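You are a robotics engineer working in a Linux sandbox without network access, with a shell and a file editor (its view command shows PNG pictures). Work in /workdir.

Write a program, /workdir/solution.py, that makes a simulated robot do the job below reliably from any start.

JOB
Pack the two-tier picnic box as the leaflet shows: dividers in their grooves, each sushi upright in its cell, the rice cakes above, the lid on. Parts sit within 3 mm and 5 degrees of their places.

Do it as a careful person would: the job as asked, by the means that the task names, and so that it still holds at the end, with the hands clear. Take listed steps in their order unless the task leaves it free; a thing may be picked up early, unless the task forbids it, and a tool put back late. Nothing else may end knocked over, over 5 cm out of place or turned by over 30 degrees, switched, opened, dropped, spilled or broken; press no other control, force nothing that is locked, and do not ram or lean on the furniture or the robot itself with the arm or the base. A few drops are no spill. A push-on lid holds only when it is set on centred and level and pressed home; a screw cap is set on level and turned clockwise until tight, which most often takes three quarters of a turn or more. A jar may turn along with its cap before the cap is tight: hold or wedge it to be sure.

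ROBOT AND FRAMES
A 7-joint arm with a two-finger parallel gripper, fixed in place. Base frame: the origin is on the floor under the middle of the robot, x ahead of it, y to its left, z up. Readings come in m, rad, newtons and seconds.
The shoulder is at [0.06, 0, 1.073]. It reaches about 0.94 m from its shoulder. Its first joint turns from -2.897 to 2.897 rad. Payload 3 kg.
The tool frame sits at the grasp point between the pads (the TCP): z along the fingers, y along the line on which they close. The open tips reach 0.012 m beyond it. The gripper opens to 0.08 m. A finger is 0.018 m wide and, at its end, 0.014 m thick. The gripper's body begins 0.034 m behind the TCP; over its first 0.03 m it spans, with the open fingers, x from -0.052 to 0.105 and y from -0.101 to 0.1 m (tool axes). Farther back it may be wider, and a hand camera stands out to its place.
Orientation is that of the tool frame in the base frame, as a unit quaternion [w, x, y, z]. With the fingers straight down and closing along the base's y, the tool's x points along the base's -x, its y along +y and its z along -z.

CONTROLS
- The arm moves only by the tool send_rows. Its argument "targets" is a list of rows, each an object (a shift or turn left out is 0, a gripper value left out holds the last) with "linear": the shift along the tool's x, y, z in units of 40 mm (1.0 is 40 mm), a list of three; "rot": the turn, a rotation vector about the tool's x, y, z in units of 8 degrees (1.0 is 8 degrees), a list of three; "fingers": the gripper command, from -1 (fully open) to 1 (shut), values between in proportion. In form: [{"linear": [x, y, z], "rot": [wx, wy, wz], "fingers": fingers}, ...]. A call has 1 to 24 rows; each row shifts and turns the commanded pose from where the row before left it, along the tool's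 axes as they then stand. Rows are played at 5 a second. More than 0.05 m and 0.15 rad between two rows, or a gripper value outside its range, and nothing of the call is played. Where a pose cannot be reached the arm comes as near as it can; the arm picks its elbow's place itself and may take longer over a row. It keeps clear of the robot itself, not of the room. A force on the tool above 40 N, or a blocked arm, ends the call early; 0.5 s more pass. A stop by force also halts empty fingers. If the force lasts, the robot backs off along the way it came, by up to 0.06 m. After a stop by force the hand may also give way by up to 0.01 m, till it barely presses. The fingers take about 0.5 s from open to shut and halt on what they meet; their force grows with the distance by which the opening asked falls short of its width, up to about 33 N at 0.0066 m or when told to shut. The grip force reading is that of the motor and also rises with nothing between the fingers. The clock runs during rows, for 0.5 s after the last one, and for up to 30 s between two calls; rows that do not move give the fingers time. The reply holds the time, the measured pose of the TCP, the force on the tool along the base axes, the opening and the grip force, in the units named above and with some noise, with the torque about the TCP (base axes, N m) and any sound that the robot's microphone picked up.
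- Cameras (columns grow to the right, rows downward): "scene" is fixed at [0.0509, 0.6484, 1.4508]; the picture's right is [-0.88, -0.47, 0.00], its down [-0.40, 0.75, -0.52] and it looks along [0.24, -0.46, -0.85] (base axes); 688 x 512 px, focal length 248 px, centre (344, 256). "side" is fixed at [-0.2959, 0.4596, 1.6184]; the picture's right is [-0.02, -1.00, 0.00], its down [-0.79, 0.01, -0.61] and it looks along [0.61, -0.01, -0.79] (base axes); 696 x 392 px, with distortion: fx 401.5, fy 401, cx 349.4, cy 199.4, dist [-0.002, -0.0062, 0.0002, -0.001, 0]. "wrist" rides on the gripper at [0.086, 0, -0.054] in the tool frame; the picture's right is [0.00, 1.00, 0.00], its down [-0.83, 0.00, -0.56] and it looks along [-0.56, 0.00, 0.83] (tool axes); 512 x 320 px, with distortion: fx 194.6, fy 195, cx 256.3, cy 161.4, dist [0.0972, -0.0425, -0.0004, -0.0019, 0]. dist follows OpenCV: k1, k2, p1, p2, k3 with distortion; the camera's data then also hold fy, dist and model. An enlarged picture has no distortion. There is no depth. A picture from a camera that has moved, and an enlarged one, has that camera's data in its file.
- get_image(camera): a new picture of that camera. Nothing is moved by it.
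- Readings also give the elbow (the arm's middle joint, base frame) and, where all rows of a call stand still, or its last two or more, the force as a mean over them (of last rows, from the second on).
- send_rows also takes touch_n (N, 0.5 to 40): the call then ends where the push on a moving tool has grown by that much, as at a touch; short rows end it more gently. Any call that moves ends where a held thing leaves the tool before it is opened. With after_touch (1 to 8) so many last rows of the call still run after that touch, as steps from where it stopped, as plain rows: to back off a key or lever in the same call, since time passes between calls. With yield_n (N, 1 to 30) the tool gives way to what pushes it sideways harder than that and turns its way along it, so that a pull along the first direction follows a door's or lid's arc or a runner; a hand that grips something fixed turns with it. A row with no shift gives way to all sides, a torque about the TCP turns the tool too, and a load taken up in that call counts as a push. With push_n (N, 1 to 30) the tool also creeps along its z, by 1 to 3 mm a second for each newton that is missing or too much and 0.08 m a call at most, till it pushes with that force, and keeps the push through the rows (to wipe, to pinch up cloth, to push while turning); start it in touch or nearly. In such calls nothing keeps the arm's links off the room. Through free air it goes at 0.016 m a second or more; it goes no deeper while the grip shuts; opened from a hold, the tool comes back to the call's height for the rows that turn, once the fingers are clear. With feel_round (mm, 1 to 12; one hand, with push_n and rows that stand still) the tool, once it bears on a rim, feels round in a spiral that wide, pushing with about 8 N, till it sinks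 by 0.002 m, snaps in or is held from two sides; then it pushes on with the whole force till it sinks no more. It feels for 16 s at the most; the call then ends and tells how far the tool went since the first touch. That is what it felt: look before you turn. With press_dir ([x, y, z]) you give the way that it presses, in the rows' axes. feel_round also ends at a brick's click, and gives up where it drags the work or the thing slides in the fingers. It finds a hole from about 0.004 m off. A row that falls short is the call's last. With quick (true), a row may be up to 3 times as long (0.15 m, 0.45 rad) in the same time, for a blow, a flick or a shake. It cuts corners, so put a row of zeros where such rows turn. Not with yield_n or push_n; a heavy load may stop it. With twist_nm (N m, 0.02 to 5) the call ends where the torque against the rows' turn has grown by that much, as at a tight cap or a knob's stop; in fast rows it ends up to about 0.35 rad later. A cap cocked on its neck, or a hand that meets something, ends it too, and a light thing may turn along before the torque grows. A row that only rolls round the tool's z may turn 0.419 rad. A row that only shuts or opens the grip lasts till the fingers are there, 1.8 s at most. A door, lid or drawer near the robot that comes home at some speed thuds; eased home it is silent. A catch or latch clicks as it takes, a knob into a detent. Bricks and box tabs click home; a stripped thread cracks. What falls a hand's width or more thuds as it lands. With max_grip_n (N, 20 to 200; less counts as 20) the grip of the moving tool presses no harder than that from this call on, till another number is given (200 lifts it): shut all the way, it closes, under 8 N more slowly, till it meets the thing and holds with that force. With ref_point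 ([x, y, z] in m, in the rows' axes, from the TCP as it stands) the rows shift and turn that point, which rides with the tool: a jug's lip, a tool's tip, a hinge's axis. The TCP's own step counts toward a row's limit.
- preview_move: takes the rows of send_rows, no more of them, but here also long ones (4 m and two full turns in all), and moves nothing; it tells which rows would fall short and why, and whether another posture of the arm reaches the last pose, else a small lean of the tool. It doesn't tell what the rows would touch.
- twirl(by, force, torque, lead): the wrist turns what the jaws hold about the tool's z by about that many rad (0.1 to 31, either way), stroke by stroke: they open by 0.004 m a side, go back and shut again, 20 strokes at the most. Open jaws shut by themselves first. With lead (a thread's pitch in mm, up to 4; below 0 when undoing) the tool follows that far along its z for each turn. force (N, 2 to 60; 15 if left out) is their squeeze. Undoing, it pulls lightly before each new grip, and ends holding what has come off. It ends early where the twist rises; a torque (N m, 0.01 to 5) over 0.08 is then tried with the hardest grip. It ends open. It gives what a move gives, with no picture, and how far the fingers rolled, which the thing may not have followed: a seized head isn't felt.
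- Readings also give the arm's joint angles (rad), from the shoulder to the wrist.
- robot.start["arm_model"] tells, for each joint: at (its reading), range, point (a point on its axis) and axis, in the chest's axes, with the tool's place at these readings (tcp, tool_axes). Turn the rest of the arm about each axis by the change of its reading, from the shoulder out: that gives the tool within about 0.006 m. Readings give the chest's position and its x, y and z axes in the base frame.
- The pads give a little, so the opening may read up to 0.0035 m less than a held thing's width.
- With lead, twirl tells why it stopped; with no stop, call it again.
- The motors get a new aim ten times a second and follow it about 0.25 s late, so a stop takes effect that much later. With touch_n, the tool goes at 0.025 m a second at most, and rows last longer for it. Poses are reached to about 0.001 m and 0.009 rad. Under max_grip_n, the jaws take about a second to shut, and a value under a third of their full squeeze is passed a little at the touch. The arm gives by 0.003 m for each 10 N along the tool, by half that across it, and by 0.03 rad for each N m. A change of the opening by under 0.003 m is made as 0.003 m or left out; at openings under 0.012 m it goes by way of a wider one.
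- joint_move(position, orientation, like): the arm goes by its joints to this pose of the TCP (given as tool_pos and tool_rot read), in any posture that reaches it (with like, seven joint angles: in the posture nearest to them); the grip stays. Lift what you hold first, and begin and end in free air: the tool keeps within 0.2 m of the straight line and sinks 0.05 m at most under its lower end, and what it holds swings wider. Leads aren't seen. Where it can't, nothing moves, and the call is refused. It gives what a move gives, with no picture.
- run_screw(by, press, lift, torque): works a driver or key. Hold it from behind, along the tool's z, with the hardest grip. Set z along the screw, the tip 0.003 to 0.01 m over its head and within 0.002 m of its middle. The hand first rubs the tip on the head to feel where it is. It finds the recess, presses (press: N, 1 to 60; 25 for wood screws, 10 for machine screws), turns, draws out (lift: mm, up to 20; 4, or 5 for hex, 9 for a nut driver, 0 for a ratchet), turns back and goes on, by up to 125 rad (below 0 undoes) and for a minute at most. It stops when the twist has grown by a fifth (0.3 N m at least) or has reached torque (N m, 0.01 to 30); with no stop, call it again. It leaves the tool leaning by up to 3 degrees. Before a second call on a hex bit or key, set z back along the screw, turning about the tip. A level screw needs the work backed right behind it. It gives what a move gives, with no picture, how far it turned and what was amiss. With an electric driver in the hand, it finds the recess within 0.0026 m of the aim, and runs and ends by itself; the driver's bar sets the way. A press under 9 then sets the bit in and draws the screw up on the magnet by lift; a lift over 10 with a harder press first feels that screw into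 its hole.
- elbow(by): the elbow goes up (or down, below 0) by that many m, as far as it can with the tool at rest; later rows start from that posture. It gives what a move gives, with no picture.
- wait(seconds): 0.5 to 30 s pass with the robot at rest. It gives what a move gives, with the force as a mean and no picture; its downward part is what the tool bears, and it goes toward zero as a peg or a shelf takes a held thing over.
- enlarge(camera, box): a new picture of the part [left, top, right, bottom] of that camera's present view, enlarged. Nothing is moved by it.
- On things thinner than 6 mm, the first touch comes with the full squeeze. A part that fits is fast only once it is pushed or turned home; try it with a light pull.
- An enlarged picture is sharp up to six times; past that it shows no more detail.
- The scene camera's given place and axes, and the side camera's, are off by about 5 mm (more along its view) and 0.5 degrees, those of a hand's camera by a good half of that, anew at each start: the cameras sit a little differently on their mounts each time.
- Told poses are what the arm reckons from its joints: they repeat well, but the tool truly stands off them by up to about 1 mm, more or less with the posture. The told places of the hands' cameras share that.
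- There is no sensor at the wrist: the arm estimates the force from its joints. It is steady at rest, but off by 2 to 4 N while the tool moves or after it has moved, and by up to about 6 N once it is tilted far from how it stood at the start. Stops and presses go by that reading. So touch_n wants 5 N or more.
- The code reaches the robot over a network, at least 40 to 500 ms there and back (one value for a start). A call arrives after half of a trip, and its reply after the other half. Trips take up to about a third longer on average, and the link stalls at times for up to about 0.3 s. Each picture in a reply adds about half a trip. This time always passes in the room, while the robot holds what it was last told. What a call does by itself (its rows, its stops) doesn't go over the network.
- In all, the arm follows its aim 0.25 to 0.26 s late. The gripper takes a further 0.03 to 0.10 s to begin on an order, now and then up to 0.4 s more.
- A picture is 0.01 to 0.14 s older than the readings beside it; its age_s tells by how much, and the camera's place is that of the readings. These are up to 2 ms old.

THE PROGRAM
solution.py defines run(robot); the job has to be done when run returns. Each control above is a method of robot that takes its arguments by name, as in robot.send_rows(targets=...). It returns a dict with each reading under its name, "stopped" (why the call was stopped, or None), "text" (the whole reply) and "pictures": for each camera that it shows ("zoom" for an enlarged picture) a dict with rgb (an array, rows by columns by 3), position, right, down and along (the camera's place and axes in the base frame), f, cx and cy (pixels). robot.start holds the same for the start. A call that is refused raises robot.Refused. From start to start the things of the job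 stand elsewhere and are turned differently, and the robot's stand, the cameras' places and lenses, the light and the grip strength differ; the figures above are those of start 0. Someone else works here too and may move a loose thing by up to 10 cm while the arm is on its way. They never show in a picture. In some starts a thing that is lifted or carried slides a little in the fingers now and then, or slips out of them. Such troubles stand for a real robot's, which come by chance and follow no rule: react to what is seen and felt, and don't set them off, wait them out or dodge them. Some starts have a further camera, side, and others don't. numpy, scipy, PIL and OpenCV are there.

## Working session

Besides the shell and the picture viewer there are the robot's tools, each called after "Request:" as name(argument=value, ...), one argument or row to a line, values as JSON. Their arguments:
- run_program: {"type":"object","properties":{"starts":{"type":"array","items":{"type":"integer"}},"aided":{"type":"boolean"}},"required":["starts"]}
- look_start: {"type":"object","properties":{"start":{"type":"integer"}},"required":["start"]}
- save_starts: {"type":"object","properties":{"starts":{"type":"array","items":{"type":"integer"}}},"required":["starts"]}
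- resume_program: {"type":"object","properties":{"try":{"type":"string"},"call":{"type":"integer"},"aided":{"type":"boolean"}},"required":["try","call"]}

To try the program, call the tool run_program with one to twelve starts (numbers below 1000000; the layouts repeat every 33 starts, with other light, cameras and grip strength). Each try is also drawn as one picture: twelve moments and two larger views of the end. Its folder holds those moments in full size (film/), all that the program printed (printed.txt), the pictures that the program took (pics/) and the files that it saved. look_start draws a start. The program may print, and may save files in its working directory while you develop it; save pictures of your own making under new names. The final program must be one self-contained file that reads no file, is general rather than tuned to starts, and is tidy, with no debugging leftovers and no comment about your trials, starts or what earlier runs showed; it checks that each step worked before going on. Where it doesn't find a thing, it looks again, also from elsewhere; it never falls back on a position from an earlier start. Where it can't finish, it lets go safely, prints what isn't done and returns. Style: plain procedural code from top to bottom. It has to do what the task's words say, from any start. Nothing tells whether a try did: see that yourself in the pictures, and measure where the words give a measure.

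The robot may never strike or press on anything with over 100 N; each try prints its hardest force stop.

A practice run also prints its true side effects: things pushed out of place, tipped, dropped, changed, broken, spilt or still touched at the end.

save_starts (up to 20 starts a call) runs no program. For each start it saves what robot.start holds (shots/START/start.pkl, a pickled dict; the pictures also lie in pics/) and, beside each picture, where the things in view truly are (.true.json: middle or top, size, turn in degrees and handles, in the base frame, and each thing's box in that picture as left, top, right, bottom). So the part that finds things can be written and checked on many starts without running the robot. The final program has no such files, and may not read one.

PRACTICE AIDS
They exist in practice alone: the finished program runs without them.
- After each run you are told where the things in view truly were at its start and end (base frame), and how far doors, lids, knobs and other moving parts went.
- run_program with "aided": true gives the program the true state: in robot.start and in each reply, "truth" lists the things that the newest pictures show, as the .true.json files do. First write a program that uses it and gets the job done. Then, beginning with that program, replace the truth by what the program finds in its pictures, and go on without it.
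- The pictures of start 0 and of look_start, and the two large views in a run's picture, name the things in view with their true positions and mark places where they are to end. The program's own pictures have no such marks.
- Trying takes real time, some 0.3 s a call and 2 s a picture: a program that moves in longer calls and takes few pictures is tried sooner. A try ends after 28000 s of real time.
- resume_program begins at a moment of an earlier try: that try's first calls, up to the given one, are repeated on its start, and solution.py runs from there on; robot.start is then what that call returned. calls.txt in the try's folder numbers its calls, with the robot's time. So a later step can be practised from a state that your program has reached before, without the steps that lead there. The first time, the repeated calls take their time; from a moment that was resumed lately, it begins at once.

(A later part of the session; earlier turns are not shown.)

```bash
cd /workdir && cat dev/build.sh && dev/build.sh && wc dev/p*.py solution.py && ls && ls runs 2>/dev/null | tail -5
```

```text
#!/bin/sh
cd /workdir; cat dev/p[1-9].py > solution.py
for x in "$@"; do cat dev/$x.py >> solution.py; done
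python3 -m py_compile solution.py && wc -l solution.py
1817 solution.py
   206    907   7131 dev/p1.py
   268   1735  13370 dev/p2.py
   182   1245   9909 dev/p3.py
   130    919   6975 dev/p4.py
   240   1432  11153 dev/p5.py
   309   1750  14514 dev/p6.py
   482   2819  21451 dev/p7.py
  1817  10807  84503 solution.py
  3634  21614 169006 total
__pycache__
dev
pics
runs
shots
solution.py
start0
tmp
026_start13
026_start8
027_start13
027_start34
027_start37
```

```bash
cd /workdir && cat dev/p1.py dev/p2.py
```

```text
"""Packs the two-tier picnic box in the order of its leaflet, guided by the wrist camera."""
from dataclasses import dataclass
from itertools import combinations, product
from types import SimpleNamespace

import cv2
import numpy as np
from scipy.ndimage import binary_closing, gaussian_filter1d, label, map_coordinates, minimum_filter1d
from scipy.signal import find_peaks
from scipy.spatial.transform import Rotation

MM = 0.001
DEG = np.pi / 180
UP = np.array([0.0, 0.0, 1.0])

# The arm and the hand.
DOWN = np.diag([-1.0, 1.0, -1.0])
WRIST_BACK, WRIST_ASIDE, WRIST_RADIUS = 0.207, 0.088, 0.068
WRIST_NEAR, WRIST_FAR = 0.225, 0.711
TWIST_MIN, TWIST_MAX = -102 * DEG, 192 * DEG
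FULL_OPENING = 0.08

# What is known of the robot and the table at present.
now = SimpleNamespace()


class Trouble(Exception):
    """A step has not worked."""


# ---------------------------------------------------------------- geometry

def turn(vector):
    return Rotation.from_rotvec(vector).as_matrix()


def turn_vector(matrix):
    return Rotation.from_matrix(matrix).as_rotvec()


def spin(angle):
    c, s = np.cos(angle), np.sin(angle)
    return np.array([[c, -s, 0.0], [s, c, 0.0], [0.0, 0.0, 1.0]])


def unit(vector):
    return vector / np.maximum(np.linalg.norm(vector, axis=-1, keepdims=True), 1e-12)


def length(vector):
    return float(np.linalg.norm(vector))


def bearing(vector):
    return float(np.arctan2(vector[1], vector[0]))


def wrap(angle, period=2 * np.pi):
    return (angle + period / 2) % period - period / 2


def angle_between(a, b):
    return float(np.arctan2(length(np.cross(a, b)), np.dot(a, b)))


def shortest_turn(a, b):
    """The turn vector that takes the direction a to the direction b."""
    return unit(np.cross(a, b) + [1e-12, 0, 0]) * angle_between(a, b)


def pose(position, rotation):
    matrix = np.eye(4)
    matrix[:3, :3], matrix[:3, 3] = rotation, position
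    return matrix


def apply(matrix, points):
    return np.asarray(points, float) @ matrix[:3, :3].T + matrix[:3, 3]


def inverse(matrix):
    return pose(-matrix[:3, :3].T @ matrix[:3, 3], matrix[:3, :3].T)


def raised(matrix, height):
    return pose(matrix[:3, 3] + height * UP, matrix[:3, :3])


def nudged(matrix, change):
    """A pose shifted and turned along its own axes by six numbers."""
    return matrix @ pose(change[:3], turn(change[3:6]))


def hand(heading, lean=0.0):
    """Fingers down, the camera looking toward heading; a lean points the fingers that way too."""
    return spin(heading) @ DOWN @ turn([0.0, -lean, 0.0])


# ---------------------------------------------------------------- moving the arm

def keep(reply):
    """Note the readings of a reply and return why its call was stopped, if it was."""
    w, x, y, z = reply['tool_rot']
    now.tool = pose(reply['tool_pos'], Rotation.from_quat([x, y, z, w]).as_matrix())
    now.opening, now.squeeze = reply['opening'], reply['gripper_force']
    now.force, now.joints = np.array(reply['ft_force']), np.array(reply['joint angles'])
    return reply['stopped']


def hand_boxes(opening):
    """The hand as boxes (low and high corner), mirrored in the tool's y; the first four are a finger."""
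    gap = opening / 2 / MM
    return np.array([
        [[-9, gap, -6], [9, gap + 14, 12]],
        [[-10.5, gap, -13], [10.5, gap + 17.5, -6]],
        [[-10.5, gap, -18], [10.5, gap + 21, -13]],
        [[-10.5, gap, -34], [10.5, gap + 24.5, -18]],
        [[-32, -102, -105], [32, 102, -34]],
        [[-53, -18, -100], [0, 18, -48]],
        [[0, -17, -80], [106, 17, -35]],
        [[-50, -50, -270], [50, 50, -100]]]) * MM


def wrist_state(tools):
    """For tool poses: the wrist's distance from the shoulder, the hand's twist, and the wrist's place."""
    x, z = tools[..., :3, 0], tools[..., :3, 2]
    out = tools[..., :3, 3] - WRIST_BACK * z - now.shoulder
    aside = unit(out - z * np.sum(out * z, -1, keepdims=True))
    twist = np.arctan2(np.sum(np.cross(aside, x) * z, -1), -np.sum(aside * x, -1))
    middle = (TWIST_MIN + TWIST_MAX) / 2
    wrist = out - WRIST_ASIDE * aside
    return np.linalg.norm(wrist, axis=-1), middle + wrap(twist - middle), now.shoulder + wrist


def within_reach(tool):
    """The pose, moved toward or away from the robot as far as the arm needs."""
    tool = tool.copy()
    for _ in range(4):
        distance = wrist_state(tool)[0]
        excess = distance - np.clip(distance, WRIST_NEAR, WRIST_FAR)
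        tool[:2, 3] -= 1.05 * excess * unit((tool[:3, 3] - now.shoulder)[:2])
    return tool


def line(start, end, step=0.045):
    """Poses from start to end, a row apart; the hand turns the way that its last joint allows."""
    tilts, headings = [], []
    for tool in (start, end):
        tilts.append(shortest_turn(-UP, tool[:3, 2]))
        heading = bearing(-turn(-tilts[-1]) @ tool[:3, 0])
        nearly = bearing(tool[:3, 3] - now.shoulder) + wrist_state(tool)[1]
        headings.append(nearly + wrap(heading - nearly))
    swing = abs(headings[1] - headings[0]) + length(tilts[1] - tilts[0])
    count = max(1, int(np.ceil(max(length(end[:3, 3] - start[:3, 3]) / step, swing / 0.14))))
    shares = np.arange(1, count + 1) / count
    if count > 1:
        shares = np.r_[0.4 / count, 0.4 / count + shares * (1 - 0.8 / count), 1.0]
    return [pose(start[:3, 3] + s * (end[:3, 3] - start[:3, 3]),
                 turn(tilts[0] + s * (tilts[1] - tilts[0]))
                 @ hand(headings[0] + s * (headings[1] - headings[0]))) for s in shares]


def finger_command(opening):
    return float(np.clip(1 - 2 * opening / FULL_OPENING, -1, 1))


def follow(tools, opening=None, **options):
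    """Send the tool through these poses. Returns why it stopped early, or None."""
    rows, last = [], now.tool
    for tool in tools:
        change = inverse(last) @ tool
        shift, swing = change[:3, 3], turn_vector(change[:3, :3])
        parts = max(1, int(np.ceil(max(length(shift) / 0.049, length(swing) / 0.148))))
        for done in range(parts):
            along = turn(-swing * done / parts) @ shift / parts
            rows.append({'linear': (along / 0.04).tolist(), 'rot': (swing / parts / (8 * DEG)).tolist()})
        last = tool
    if opening is not None:
        rows[0]['fingers'] = finger_command(opening)
    for first in range(0, len(rows), 24):
        stopped = keep(now.robot.send_rows(targets=rows[first:first + 24], **options))
        if stopped:
            return stopped
    return None


def miss(tool):
    """How far the tool is from a pose, in m and in rad."""
    change = inverse(now.tool) @ tool
    return length(change[:3, 3]), length(turn_vector(change[:3, :3]))


def settle(tool, near=0.5 * MM, square=0.5 * DEG, tries=3):
    """Correct what the joints' friction leaves of a move."""
    for _ in range(tries):
        distance, angle = miss(tool)
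        if distance < near and angle < square:
            break
        stopped = follow(line(now.tool, tool, 0.02))
        if stopped:
            return stopped
    return None


def set_opening(opening):
    return keep(now.robot.send_rows(targets=[{'fingers': finger_command(opening)}]))


# ---------------------------------------------------------------- pictures

# Ranges of hue (degrees, with the width of their soft ends), saturation and brightness; the table is
# a neutral grey of brightness 1.
COLOURS = {
    'red': ((-4, 13, 5), (0.5, 2), (0.1, 9)),
    'tuna': ((-28, 13, 6), (0.42, 2), (0.1, 9)),
    'salmon': ((12, 28, 6), (0.48, 2), (0.25, 9)),
    'egg': ((38.5, 62, 7), (0.57, 2), (0.25, 9)),
    'gold': ((39, 62, 6), (0.34, 2), (0.12, 9)),
    'wood': ((22, 62, 5), (0.22, 2), (0.15, 9)),
    'pink': ((-112, -1, 8), (0.13, 0.56), (0.25, 9)),
    'green': ((66, 140, 12), (0.2, 2), (0.2, 9)),
    'plum': ((-80, -20, 10), (0.24, 2), (0.15, 1.2)),
    'white': ((-200, 400, 1), (-1, 0.22), (0.5, 9)),
    'black': ((-200, 400, 1), (-1, 0.6), (-1, 0.33)),
}


def balance(raws):
    """Gains that turn the pale table in these pictures into a grey of brightness 1."""
    colours = np.vstack([raw['rgb'][::3, ::3].reshape(-1, 3) for raw in raws]).astype(float)
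    most, least = colours.max(1), colours.min(1)
    pale = colours[(most > 60) & (most < 245) & (most - least < 0.36 * most)]
    if len(pale) < 100:
        return np.full(3, 1 / 130)
    return 1 / (np.median(pale / pale.mean(1, keepdims=True), 0) * np.median(pale.mean(1)))


def told_pose(raw):
    axes = np.column_stack([raw['right'], raw['down'], raw['along']])
    return pose(raw['position'], Rotation.from_matrix(axes).as_matrix())


def develop(raw, gains, on_hand):
    rgb = cv2.GaussianBlur((raw['rgb'] * gains).astype(np.float32), (0, 0), 0.7)
    picture = SimpleNamespace(
        rgb=rgb, hsv=cv2.cvtColor(rgb, cv2.COLOR_RGB2HSV), told=told_pose(raw), on_hand=on_hand,
        focal=np.array([raw['f'], raw.get('fy', raw['f'])]), centre=np.array([raw['cx'], raw['cy']]) - 0.5,
        dist=np.array(raw.get('dist', np.zeros(5)), float), size=np.array(rgb.shape[1::-1]),
        tool=now.tool, opening=now.opening, open_view=np.ones(rgb.shape[:2], np.uint8), maps={})
    if on_hand:
        mask_fingers(picture, now.tool)
    return picture


def mask_fingers(picture, tool):
    for side, (low, high) in product((1, -1), hand_boxes(now.opening)[:4]):
        cover(picture, apply(tool, corners(low, high) * [1, side, 1]), picture.open_view, 0)


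def corners(low, high):
    return np.array([[x, y, z] for x in (low[0], high[0]) for y in (low[1], high[1]) for z in (low[2], high[2])])


def camera(picture):
    return picture.told @ now.correction if picture.on_hand else picture.told


def project(picture, points, eye=None):
    """Pixel places and depths of points."""
    local = apply(inverse(camera(picture) if eye is None else eye), points)
    depth = np.maximum(local[..., 2], 1e-3)
    x, y = local[..., 0] / depth, local[..., 1] / depth
    k1, k2, p1, p2, k3 = picture.dist
    r2 = np.minimum(x * x + y * y, 2.6)
    gain = 1 + r2 * (k1 + r2 * (k2 + r2 * k3))
    if p1 or p2:
        x, y = np.clip(x, -3, 3), np.clip(y, -3, 3)
    flat = np.stack([x * gain + 2 * p1 * x * y + p2 * (r2 + 2 * x * x),
                     y * gain + 2 * p2 * x * y + p1 * (r2 + 2 * y * y)], -1)
    return flat * picture.focal + picture.centre, depth


def rays(picture, spots):
    flat = (np.asarray(spots, float).reshape(-1, 1, 2) - picture.centre) / picture.focal
    flat = cv2.undistortPoints(flat, np.eye(3), picture.dist).reshape(-1, 2)
    return unit(np.c_[flat, np.ones(len(flat))] @ camera(picture)[:3, :3].T)


def onto_level(picture, spots, height):
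    """Where the rays through these pixels meet a level plane."""
    origin, ways = camera(picture)[:3, 3], rays(picture, spots)
    return origin + ways * (height - origin[2]) / np.minimum(ways[:, 2:], -0.05)


def cover(picture, points, mask, value):
    """Paint the convex outline of some points into a mask."""
    spots = np.clip(project(picture, points)[0], -4000, 4000)
    cv2.fillConvexPoly(mask, cv2.convexHull(np.round(spots).astype(np.int32)), value)


def sample(image, spots):
    return map_coordinates(image, [spots[..., 1], spots[..., 0]], order=1)


def in_view(picture, points):
    return sample(picture.open_view, project(picture, points)[0]) > 0


def likeness(picture, colour):
    """A map, from 0 to 1, of how well each pixel matches a colour."""
    if colour not in picture.maps:
        if colour == 'redness':
            value = 1.5 * (picture.rgb[..., 0] - picture.rgb[..., 1])
        elif colour == 'yellowness':
            value = 3 * (picture.rgb[..., 1] - picture.rgb[..., 2])
        elif colour == 'blueness':
            value = 5 * (picture.rgb[..., 2] - picture.rgb[..., 1]) / (picture.rgb[..., 0] + 0.15)
        elif colour == 'paleness':
            value = np.log((picture.rgb[..., 1] + picture.rgb[..., 2] + 0.04) / (picture.rgb[..., 0] + 0.1))
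        elif colour == 'darkness':
            value = -0.8 * np.log(picture.hsv[..., 2] + 0.2)
        else:
            hue, saturation, brightness = COLOURS[colour]
            value = 1.0
            for channel, (low, high, soft) in (((picture.hsv[..., 0] + 120) % 360 - 120, hue),
                                               (picture.hsv[..., 1], (*saturation, 0.14)),
                                               (picture.hsv[..., 2], (*brightness, 0.12))):
                value = value * np.clip(np.minimum(channel - low, high - channel) / soft + 0.5, 0, 1)
        picture.maps[colour] = value.astype(np.float32)
    return picture.maps[colour]


def blobs(picture, mask, least=12):
    """Outlines of the patches of a mask, each with whether it is wholly in view."""
    clear = cv2.erode(picture.open_view, np.ones((3, 3), np.uint8), borderValue=0)
    found = cv2.findContours(mask.astype(np.uint8) & picture.open_view, cv2.RETR_EXTERNAL, cv2.CHAIN_APPROX_NONE)[0]
    return [(c[:, 0], clear[c[:, 0, 1], c[:, 0, 0]].all()) for c in found if cv2.contourArea(c) >= least]


def take(points=None):
    """A wrist picture; with points, enlarged to show just them."""
    box = None
    if points is not None:
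        spots = project(now.lens, points, now.tool @ now.mount @ now.correction)[0]
        low, high = np.maximum(spots.min(0), 0), np.minimum(spots.max(0), now.lens.size)
        half = now.lens.size * max(np.max((high - low) / now.lens.size), 1 / 6) / 2
        if np.all(high > low) and half[0] < 0.43 * now.lens.size[0]:
            middle = np.clip((low + high) / 2, half, now.lens.size - half)
            box = np.r_[middle - half, middle + half].astype(int).tolist()
    reply = now.robot.enlarge(camera='wrist', box=box) if box else now.robot.get_image(camera='wrist')
    raw = reply['pictures']['zoom' if box else 'wrist']
    now.tool = told_pose(raw) @ inverse(now.mount)
    return develop(raw, now.gains, True)


# ---------------------------------------------------------------- fitting models to edges

def edge(start, end, colour, spacing=4 * MM):
    """A straight model edge; seen from the camera, the colour lies to its left."""
    start, end = np.asarray(start, float), np.asarray(end, float)
    count = max(2, round(length(end - start) / spacing))
    shares = (np.arange(count)[:, None] + 0.5) / count
    return start + shares * (end - start), np.tile(unit(end - start), (count, 1)), colour


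def circle(radius, height, colour=None, count=40):
    angles = np.arange(count) * 2 * np.pi / count
    c, s = np.cos(angles), np.sin(angles)
    return np.c_[radius * c, radius * s, np.full(count, height)], np.c_[-s, c, 0 * c], colour


def rectangle(half, height, colour, spacing=4 * MM):
    ring = [[half[0] * x, half[1] * y, height] for x, y in ((1, -1), (1, 1), (-1, 1), (-1, -1))]
    return [edge(ring[i - 1], ring[i], colour, spacing) for i in range(4)]


def silhouette(body, eye, colour, spacing=2 * MM):
    """The outline of a convex body, given by points, as seen from the eye."""
    view = turn(shortest_turn(body.mean(0) - eye, UP))
    local = (body - eye) @ view.T
    flat = (local[:, :2] / np.maximum(local[:, 2:], 1e-3)).astype(np.float32)
    ring = body[cv2.convexHull(flat, clockwise=True, returnPoints=False)[:, 0]]
    ring = np.vstack([ring, ring[:1]])
    walked = np.r_[0, np.cumsum(np.linalg.norm(np.diff(ring, axis=0), axis=1))]
    stops = np.arange(spacing / 2, walked[-1], spacing)
    behind, points, ahead = (np.column_stack([np.interp(stops + step, walked, axis) for axis in ring.T])
                             for step in (-0.2 * MM, 0, 0.2 * MM))
    return points, unit(ahead - behind), colour


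def part(edges, chosen):
    return edges[0][chosen], edges[1][chosen], edges[2]


def trace(picture, points, tangents, colour, reach):
    """Search across model edges for where a colour begins.

    Returns the places found, the unit normals, which of them count, and which could be seen at all."""
    spots, depth = project(picture, points)
    along = unit(project(picture, points + 0.2 * MM * tangents)[0] - spots)
    inward = along[:, ::-1] * [1, -1]
    width = np.clip(reach * picture.focal[0] / np.median(depth), 2, 70)
    steps = np.arange(-np.ceil(width) - 3, np.ceil(width) + 3.1, 0.5)
    grid = (spots[:, None, None] + steps[None, :, None, None] * inward[:, None, None]
            + np.array([-1.5, 0, 1.5])[None, None, :, None] * along[:, None, None])
    profile = sample(likeness(picture, colour), grid).mean(2)
    shown = minimum_filter1d(sample(picture.open_view, grid[:, :, 1]), 11, axis=1) > 0
    rise = (gaussian_filter1d(profile, 2.0, axis=1, order=1) * shown)[:, 4:-4]
    before, peak, after, steps = rise[:, :-2], rise[:, 1:-1], rise[:, 2:], steps[5:-5]
    merit = peak * (peak >= np.maximum(before, after)) * (1 - 0.4 * (steps / width) ** 2)
    best = np.arange(len(points)), merit.argmax(1)
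    offset = steps + 0.25 * (before - after) / np.minimum(before - 2 * peak + after, -1e-9)
    good, visible = merit[best] > 0.016, shown[:, len(shown[0]) // 2]
    return spots + np.where(good, offset[best], 0)[:, None] * inward, inward, good & visible, visible


def pad_edges(picture):
    """The outline of the dark finger pads, in the base frame."""
    gap, edges = picture.opening / 2 / MM, []
    for side in (1, -1):
        left, right = sorted([side * (gap + 2), side * (gap + 8)])
        flank = [[8.45, side * (gap + 9.55), -4], [8.45, side * (gap + 9.55), 7]][::side]
        for ends in ([[8.45, right, 9.65], [8.45, left, 9.65]], [[-8.45, left, -5.6], [-8.45, right, -5.6]], flank):
            edges.append(edge(*apply(picture.tool, np.array(ends) * MM), 'darkness', 0.25 * MM))
    return edges


def match_edges(picture, edges, place, reach):
    """Trace a model's edges. Returns the matches, and how many points could be seen at all."""
    matches, possible = [], 0
    for colour in {colour for points, _, colour in edges if len(points)}:
        points, tangents = (np.vstack([e[i] for e in edges if e[2] == colour]) for i in (0, 1))
        found, inward, good, visible = trace(picture, apply(place, points), tangents @ place[:3, :3].T, colour, reach)
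        matches.append((picture, points[good], found[good], inward[good]))
        possible += visible.sum()
    return matches, possible


def fit(pictures, model, start, spread, reaches, pads=()):
    """Move a model from a starting pose till its edges lie on those in the pictures.

    model(eye) lists the edges as seen from a place in the model's own frame; spread says how far each
    of the pose's six numbers may stray. With pictures of the finger pads, the camera's seat on the hand
    is fitted too. Returns the pose and the share of the edges that match."""
    spread = np.maximum(np.r_[spread, [4 * MM] * 3 + [0.6 * DEG] * 3 if pads else []], 1e-7)
    change, correction, share = np.zeros(len(spread)), now.correction, 0.0

    def errors(change):
        place, parts = nudged(start, change), []
        for picture, points, found, inward in matches:
            eye = picture.told @ nudged(correction, change[6:]) if pads else None
            fixed = any(picture is other for other in pads)
            spots, depth = project(picture, points if fixed else apply(place, points), eye)
            parts.append(np.sum((spots - found) * inward, 1) * depth / picture.focal[0])
        return np.concatenate(parts)

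    for reach in reaches:
        place = nudged(start, change)
        traced = [match_edges(picture, model(apply(inverse(place), camera(picture)[:3, 3])), place, reach)
                  for picture in pictures]
        traced += [match_edges(picture, pad_edges(picture), np.eye(4), min(reach, 5 * MM)) for picture in pads]
        matches = [match for found, _ in traced for match in found]
        if sum(len(match[1]) for match in matches) < 8:
            return place, 0.0
        for _ in range(3):
            error = errors(change)
            slopes = np.column_stack([(errors(change + 1e-5 * step) - error) / 1e-5 for step in np.eye(len(change))])
            weights = 1 / (1 + (error / max(reach / 4, 0.3 * MM)) ** 2) / MM ** 2
            change = change - np.linalg.solve(slopes.T @ (weights[:, None] * slopes) + np.diag(spread ** -2),
                                              slopes.T @ (weights * error) + change / spread ** 2)
        if pads:
            now.correction = nudged(correction, change[6:])
        share = np.sum(np.abs(errors(change)) < max(reaches[-1] / 2, 0.7 * MM)) / sum(count for _, count in traced)
    return nudged(start, change), share
```

```bash
cd /workdir && cat dev/p3.py dev/p4.py
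```

```text
# ---------------------------------------------------------------- the tiers

TIER_HALF, TIER_INNER_HALF = np.array([95, 83]) * MM, np.array([90, 78]) * MM
TIER_RED_HALF = np.array([90.7, 78.95]) * MM
TIER_HEIGHT, TIER_RED_TOP, TIER_FLOOR, TIER_PITCH = 50 * MM, 49.5 * MM, 8 * MM, 47 * MM
RIB_TOP, LONG_GROOVE, SHORT_GROOVE = 32 * MM, 26 * MM, 30 * MM
LEVEL = np.array([30 * MM, 30 * MM, 30 * MM, 0, 0, 20 * DEG])


def tier_edges(eye):
    return rectangle(TIER_RED_HALF, TIER_RED_TOP, 'redness')


def spot_tiers(picture):
    """Rough poses of open tiers: red level rectangles, their distance told by their size."""
    origin, places = camera(picture)[:3, 3], []
    mask = cv2.morphologyEx((likeness(picture, 'red') > 0.5).astype(np.uint8), cv2.MORPH_OPEN, np.ones((3, 3)))
    for outline, whole in blobs(picture, mask, 300):
        flat = (onto_level(picture, outline, origin[2] - 1) - origin)[:, :2].astype(np.float32)
        middle, sides, angle = cv2.minAreaRect(flat)
        scale = np.sqrt(4 * TIER_RED_HALF.prod() / (sides[0] * sides[1]))
        filled = cv2.contourArea(flat) / (sides[0] * sides[1])
        if filled > 0.85 and 1.04 < max(sides) / min(sides) < 1.28 and scale < 1.1:
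            foot = origin + scale * np.r_[middle, -1] - TIER_RED_TOP * UP
            place = pose(foot, spin(angle * DEG + (sides[1] > sides[0]) * np.pi / 2))
            place, share = fit([picture], tier_edges, place, LEVEL, np.array([8, 4, 2]) * MM * max(1, scale / 0.3))
            if share > 0.7:
                places.append(place)
    return places


def grooves(picture, place):
    """Above zero where the walls of a tier show the lower tier's grooves rather than the upper's."""
    eye, contrasts = apply(inverse(place), camera(picture)[:3, 3]), {True: [], False: []}
    for axis, side in ((0, 1), (0, -1), (1, 1), (1, -1)):
        if side * eye[axis] < TIER_INNER_HALF[axis] - 0.04:
            for along in np.array([-1, 0, 1]) * (LONG_GROOVE, SHORT_GROOVE)[axis]:
                points = np.full((25, 3), 24 * MM)
                points[:, axis] = side * (TIER_INNER_HALF[axis] - MM)
                points[:, 1 - axis] = along + np.linspace(-9, 9, 25) * MM
                points = apply(place, points)
                if in_view(picture, points).all():
                    shade = np.log(sample(picture.rgb[..., 0], project(picture, points)[0]) + 0.05)
                    contrasts[bool(along)].append(np.ptp(shade - gaussian_filter1d(shade, 6)))
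    return np.mean(contrasts[True] or [0]) - np.mean(contrasts[False] or [0])


# ---------------------------------------------------------------- the lid, the dividers and the leaflet

LID_TOP, HANDLE_TOP = 10 * MM, 28 * MM
HANDLE_HALF = np.array([30, 7]) * MM
DIVIDER_LENGTH = {'long': 179 * MM, 'short': 155 * MM, 'plain': 155 * MM}
DIVIDER_HEIGHT, DIVIDER_THICKNESS, RACK_FLOOR = 23.6 * MM, 3.5 * MM, 4 * MM
LEAFLET_SIZE = np.array([420, 297]) * MM


def slab(half, low, high):
    return corners([*-np.asarray(half), low], [*half, high])


def bevelled(half, low, high, cut):
    return np.vstack([slab(half, low, high - cut), slab(half - cut, low, high)])


def lid_edges(eye):
    return [silhouette(bevelled(TIER_HALF - 0.5 * MM, 4.7 * MM, LID_TOP, 2.2 * MM), eye, 'darkness', 4 * MM),
            silhouette(bevelled(HANDLE_HALF, 10.7 * MM, HANDLE_TOP, 1.5 * MM), eye, 'redness', 1.5 * MM)]


def spot_lids(picture, foot):
    """Poses of lids that stand at this height: a red handle on a dark plate."""
    places = []
    for outline, whole in blobs(picture, likeness(picture, 'red') > 0.5, 25):
        flat = onto_level(picture, outline, foot + 21 * MM)[:, :2].astype(np.float32)
        middle, sides, angle = cv2.minAreaRect(flat)
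        if whole and 45 * MM < max(sides) < 90 * MM and 8 * MM < min(sides) < 45 * MM:
            start = pose([*middle, foot], spin(angle * DEG + (sides[1] > sides[0]) * np.pi / 2))
            if sample(likeness(picture, 'black'), project(picture, apply(start, circle(0.05, LID_TOP)[0]))[0]).mean() > 0.4:
                tries = [fit([picture], lid_edges, nudged(start, [0, 0, 0, 0, 0, twist * DEG]), LEVEL * [1, 1, 0, 1, 1, 1],
                             np.array([14, 8, 4, 2]) * MM) for twist in (0, -12, 12)]
                place, share = max(tries, key=lambda result: result[1])
                if share > 0.6:
                    places.append(place)
    return places


def divider_body(kind):
    half, cut = DIVIDER_LENGTH[kind] / 2, 2 * MM
    return np.vstack([slab([half, DIVIDER_THICKNESS / 2], cut, DIVIDER_HEIGHT - cut),
                      slab([half - cut, DIVIDER_THICKNESS / 2], 0, DIVIDER_HEIGHT)])


def divider_model(kind):
    return lambda eye: [silhouette(divider_body(kind), eye, 'yellowness', 1.2 * MM)]


def spot_rack(picture):
    """The middle and direction of the largest group of golden strips, with its area; or None."""
    step, height = 2 * MM, now.table + 22 * MM
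    grid = np.mgrid[-0.45:0.45:step, -0.45:0.45:step].transpose(1, 2, 0) + picture.tool[:2, 3]
    spots = project(picture, np.dstack([grid, np.full(grid.shape[:2], height)]))[0]
    gold = sample(likeness(picture, 'gold') * (picture.hsv[..., 1] > 0.48) * picture.open_view, spots)
    groups = cv2.morphologyEx((gold > 0.5).astype(np.uint8), cv2.MORPH_CLOSE, np.ones((11, 11)))
    best = None
    for outline in cv2.findContours(groups, cv2.RETR_EXTERNAL, cv2.CHAIN_APPROX_NONE)[0]:
        inside = cv2.drawContours(np.zeros_like(groups), [outline], 0, 1, -1) > 0
        area, sides = inside.sum() * step ** 2, np.array(cv2.minAreaRect(outline)[1]) * step
        if area > 0.002 and 0.13 < sides.max() < 0.28:
            across = np.gradient(cv2.GaussianBlur(gold, (0, 0), 1))
            stripes = (across[0] + 1j * across[1])[inside] ** 2
            merit = abs(stripes.sum())
            if merit > 0.4 * np.abs(stripes).sum() and (best is None or merit > best[0]):
                best = merit, pose([*grid[inside].mean(0), now.table + RACK_FLOOR], spin(np.angle(stripes.sum()) / 2 + np.pi / 2))
    return best


def yellow_at(picture, place, x, y, z):
    """How yellow a picture is at points given in a pose's frame."""
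    points = apply(place, np.stack(np.broadcast_arrays(x, y, z), -1))
    return sample(likeness(picture, 'yellowness'), project(picture, points)[0])


def spot_dividers(picture, rack):
    """The dividers that stand side by side around this pose, as (long or short, pose)."""
    steps, found = np.arange(-120, 121) * MM, []
    tops = yellow_at(picture, rack, steps, steps[:, None], DIVIDER_HEIGHT)
    across = gaussian_filter1d(np.median(tops[:, 70:-70], 1), 1.5)
    for row in find_peaks(across, distance=18, prominence=0.3 * np.ptp(across))[0]:
        along = tops[row - 1:row + 2].max(0)
        golden = label(binary_closing(along > 0.6 * np.median(along[70:-70]), np.ones(9)))[0]
        strip = steps[golden == golden[len(steps) // 2]]
        kind = min(('long', 'short'), key=lambda kind: abs(DIVIDER_LENGTH[kind] - np.ptp(strip)))
        place, share = fit([picture], divider_model(kind), nudged(rack, [strip.mean(), steps[row], 0, 0, 0, 0]),
                           [10 * MM, 10 * MM, 0, 0, 0, 5 * DEG], np.array([5, 3, 1.5]) * MM)
        if share > 0.4 and abs(DIVIDER_LENGTH[kind] - np.ptp(strip)) < 10 * MM:
            found.append((kind, place))
    return found


def notches(picture, place):
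    """From 0 to about 1: how plainly a short divider's side shows the notches in its lower edge."""
    sides, face = np.array([-1, 1]), np.sign(apply(inverse(place), camera(picture)[:3, 3])[1]) * DIVIDER_THICKNESS / 2
    shade = yellow_at(picture, place, sides * (LONG_GROOVE + np.arange(-9, 10)[:, None] * MM), face, 5 * MM)
    return 1 - np.mean(shade[5:-5].min(0) / np.maximum(np.median(shade, 0), 0.05))


def spot_leaflet(pictures):
    """Points all over the leaflet, from the print that several pictures share; or None."""
    finder, marks, points = cv2.SIFT_create(contrastThreshold=0.02), [], []
    for picture in pictures:
        grey = np.clip(picture.rgb.mean(2) * 150, 0, 255).astype(np.uint8)
        keys, looks = finder.detectAndCompute(grey, picture.open_view)
        if len(keys) > 2:
            marks.append((camera(picture)[:3, 3], rays(picture, [key.pt for key in keys]), looks))
    for (a, ways_a, looks_a), (b, ways_b, looks_b) in combinations(marks, 2):
        for first, second in cv2.BFMatcher().knnMatch(looks_a, looks_b, k=2):
            way_a, way_b = ways_a[first.queryIdx], ways_b[first.trainIdx]
            if first.distance < 0.85 * second.distance and way_a @ way_b < 0.99:
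                s, t = np.linalg.lstsq(np.column_stack([way_a, -way_b]), b - a, rcond=None)[0]
                point = a + s * way_a
                if length(point - b - t * way_b) < 3 * MM and 0.1 < s < 0.7 and 0.02 < point[2] - now.table < 0.3:
                    points.append(point)
    points, best, chance = np.array(points), [], np.random.default_rng(0)
    for _ in range(600 if len(points) > 10 else 0):
        a, b, c = points[chance.choice(len(points), 3, replace=False)]
        normal = unit(np.cross(b - a, c - a))
        near = points[np.abs((points - a) @ normal) < 3 * MM]
        if 0.2 < abs(normal[2]) < 0.75 and len(near) > len(best):
            best = near
    if len(best) < 12:
        return None
    middle = best.mean(0)
    normal = np.linalg.svd(best - middle)[2][2]
    across = unit(np.cross(UP, normal))
    upward = unit(UP - normal * normal[2])
    foot = middle - upward * (middle[2] - now.table) / upward[2]
    seen = np.clip((best - foot) @ across, -LEAFLET_SIZE[0], LEAFLET_SIZE[0])
    sides = min(seen.max() - LEAFLET_SIZE[0], seen.min()), max(seen.min() + LEAFLET_SIZE[0], seen.max())
    u, v = np.meshgrid(np.arange(*sides, 8 * MM), np.arange(0, LEAFLET_SIZE[1] + 12 * MM, 8 * MM))
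    return foot + u.reshape(-1, 1) * across + v.reshape(-1, 1) * upward


# ---------------------------------------------------------------- the food

# Each kind: the colour that shows from above, the radius of that patch, and the shape.
FOOD = {
    'tuna': ('tuna', 15.5 * MM, 'dome'), 'salmon': ('salmon', 15.5 * MM, 'dome'), 'egg': ('egg', 15.5 * MM, 'dome'),
    'cucumber': ('green', 8.5 * MM, 'roll'), 'plum': ('plum', 9.2 * MM, 'roll'),
    'pink': ('pink', 20 * MM, 'cake'), 'green': ('green', 20 * MM, 'cake'),
}

# Each shape: its profile as (height, radius) in mm, and the height at which its colour begins.
SHAPES = {
    'dome': ([(0, 10), (4.2, 15.4), (11, 16.3), (13.6, 16.7), (16, 17), (19.5, 16), (22.5, 14.1), (25.3, 10.9),
              (27.2, 7.2), (28.2, 3)], 13.6),
    'roll': ([(0, 16), (1, 17), (26.6, 17), (27.6, 16)], 27.6),
    'cake': ([(0, 16), (6, 20), (13, 22.3), (16.7, 21.2), (26.8, 14.5), (29.2, 9.3), (30, 1)], 13),
}
ROLL_RICE = 15.4 * MM
FOOD_MIDDLE = 14 * MM * UP
BODIES = {shape: np.vstack([circle(r * MM, z * MM)[0] for z, r in profile]) for shape, (profile, _) in SHAPES.items()}


def food_model(kind, colour=None):
    colour, (_, radius, shape) = colour or FOOD[kind][0], FOOD[kind]
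    profile, waist = np.array(SHAPES[shape][0]) * MM, SHAPES[shape][1] * MM

    def edges(eye):
        outline = silhouette(BODIES[shape], eye, 'darkness' if shape == 'roll' else colour)
        if shape == 'roll':
            face = [circle(radius, waist, colour), circle(ROLL_RICE, waist, 'white')]
            flanks = (outline[0][:, 2] > 3 * MM) & (outline[0][:, 2] < waist - 3 * MM)
            return [part(outline, flanks)] + (face if unit(eye - waist * UP)[2] > 0.2 else [])
        belt = circle(np.interp(waist, *profile.T), waist, colour, 50)
        facing = np.sum(unit(belt[0] * [1, 1, 0]) * unit(eye - belt[0]), 1) > 0.08
        found = [part(outline, outline[0][:, 2] > waist + 0.3 * MM), part(belt, facing)]
        if shape == 'dome' and unit(eye - profile[-1, 0] * UP)[2] > 0.3:
            points, tangents, _ = circle(*profile[-1, ::-1], count=20)
            found.append((points, -tangents, colour))
        return found

    return edges


def packed_model(kind):
    """The model of a piece of food as it shows against the red tier and its golden dividers."""
    if kind in ('pink', 'green', 'salmon'):
        return lambda eye: [silhouette(BODIES[FOOD[kind][2]], eye, 'paleness', 1.5 * MM)]
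    return food_model(kind, {'tuna': 'blueness', 'egg': 'yellowness'}.get(kind))


def squashed_model(kind, width):
    """The model of a piece of food that is squeezed to this width along its y axis."""
    scale, edges = np.array([1, min(1, width / np.ptp(BODIES[FOOD[kind][2]][:, 1])), 1]), food_model(kind)
    return lambda eye: [(points * scale, unit(ways * scale), colour) for points, ways, colour in edges(eye / scale)]


def spot_food(picture):
    """Round patches of the foods' colours and sizes, as (kind, rough middle, merit)."""
    origin, found = camera(picture)[:3, 3], []
    ring = circle(1.0, 0.0, count=20)[0]
    for kind, (colour, radius, shape) in FOOD.items():
        match = likeness(picture, colour)
        mask = np.zeros_like(picture.open_view)
        cv2.drawContours(mask, [outline for outline, _ in blobs(picture, match > 0.5, 8)], -1, 1, -1)
        depth = cv2.distanceTransform(mask, cv2.DIST_L2, 5)
        rows, columns = np.nonzero((depth >= cv2.dilate(depth, np.ones((7, 7)))) & (depth > 1.5))
        if not len(rows):
            continue
        height = now.table + (31 if shape == 'roll' else 23) * MM
        for middle, room in zip(onto_level(picture, np.c_[columns, rows], height), depth[rows, columns]):
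            way = middle - origin
            if not 0.4 < room * project(picture, middle)[1] / picture.focal[0] / radius < 1.6 or length(way) > 0.55:
                continue
            around = ring if shape == 'roll' else ring @ turn(shortest_turn(UP, -way)).T

            def share(image, *sizes):
                spots = project(picture, middle + radius * np.vstack([around * size for size in sizes]))[0]
                shown = sample(picture.open_view, spots) > 0
                return sample(image, spots)[shown].mean() if shown.mean() > 0.6 else np.nan

            for _ in range(3):
                points = middle + radius * np.vstack([around * size for size in (0.7, 1.0, 1.2)])
                weights = sample(match, project(picture, points)[0]) + 1e-3
                middle = onto_level(picture, project(picture, weights @ points / weights.sum())[0], height)[0]
            merit = share(match, 0.45, 0.7) - share(match, 1.4, 1.6)
            if shape == 'roll':
                merit *= min(1, 2 * share(likeness(picture, 'white'), 1.4))
            elif kind in ('egg', 'tuna'):
                merit -= max(0, share(likeness(picture, 'black'), 1.2, 1.4) - 0.5)
            if merit > 0.5:
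                found.append((kind, middle, merit))
    found.sort(key=lambda item: -item[2])
    return [item for i, item in enumerate(found)
            if all(length((item[1] - other[1])[:2]) > 22 * MM for other in found[:i])]


def overlap(picture, kind, place):
    """How well the coloured patch that a piece of food would show covers the one in the picture."""
    colour, radius, shape = FOOD[kind]
    body, waist = BODIES[shape], SHAPES[shape][1] * MM
    expected, near = np.zeros_like(picture.open_view), np.zeros_like(picture.open_view)
    cover(picture, apply(place, circle(radius, waist)[0] if shape == 'roll' else body[body[:, 2] >= waist]), expected, 1)
    if apply(inverse(place), camera(picture)[:3, 3])[2] < waist:
        cover(picture, apply(place, body[body[:, 2] <= waist]), expected, 0)
    cover(picture, apply(place, 1.25 * (body - FOOD_MIDDLE) + FOOD_MIDDLE), near, 1)
    seen = (likeness(picture, colour) > 0.5) & (near & picture.open_view > 0)
    expected = expected & picture.open_view > 0
    return np.sum(seen & expected), np.sum(seen | expected)


def fit_food(kind, pictures, middle):
    """The pose of a piece of food near this point, however it lies, and how well it matches."""
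    model, results = food_model(kind), []

    def attempt(middle, tilt, spread, bonus):
        start = pose(middle - turn(tilt) @ FOOD_MIDDLE, turn(tilt))
        place, share = fit(pictures, model, start, [20 * MM] * 3 + [spread] * 2 + [0], np.array([9, 6, 3, 2, 1]) * MM)
        both, either = np.sum([overlap(picture, kind, place) for picture in pictures], 0)
        results.append((0.3 * share + 0.7 * both / max(either, 1) + bonus, place))

    attempt(middle, np.zeros(3), 0, 0.035)
    middle = apply(results[0][1], FOOD_MIDDLE) if results[0][0] > 0.5 else middle
    for tilt, count in ((0, 1), (35, 5), (80, 6), (125, 6)):
        for heading in np.arange(count) * 2 * np.pi / count:
            attempt(middle, spin(heading)[:, 0] * tilt * DEG, 40 * DEG, 0.0)
        merit, place = max(results, key=lambda result: result[0])
        if merit > 0.9:
            break
    return place, merit
```

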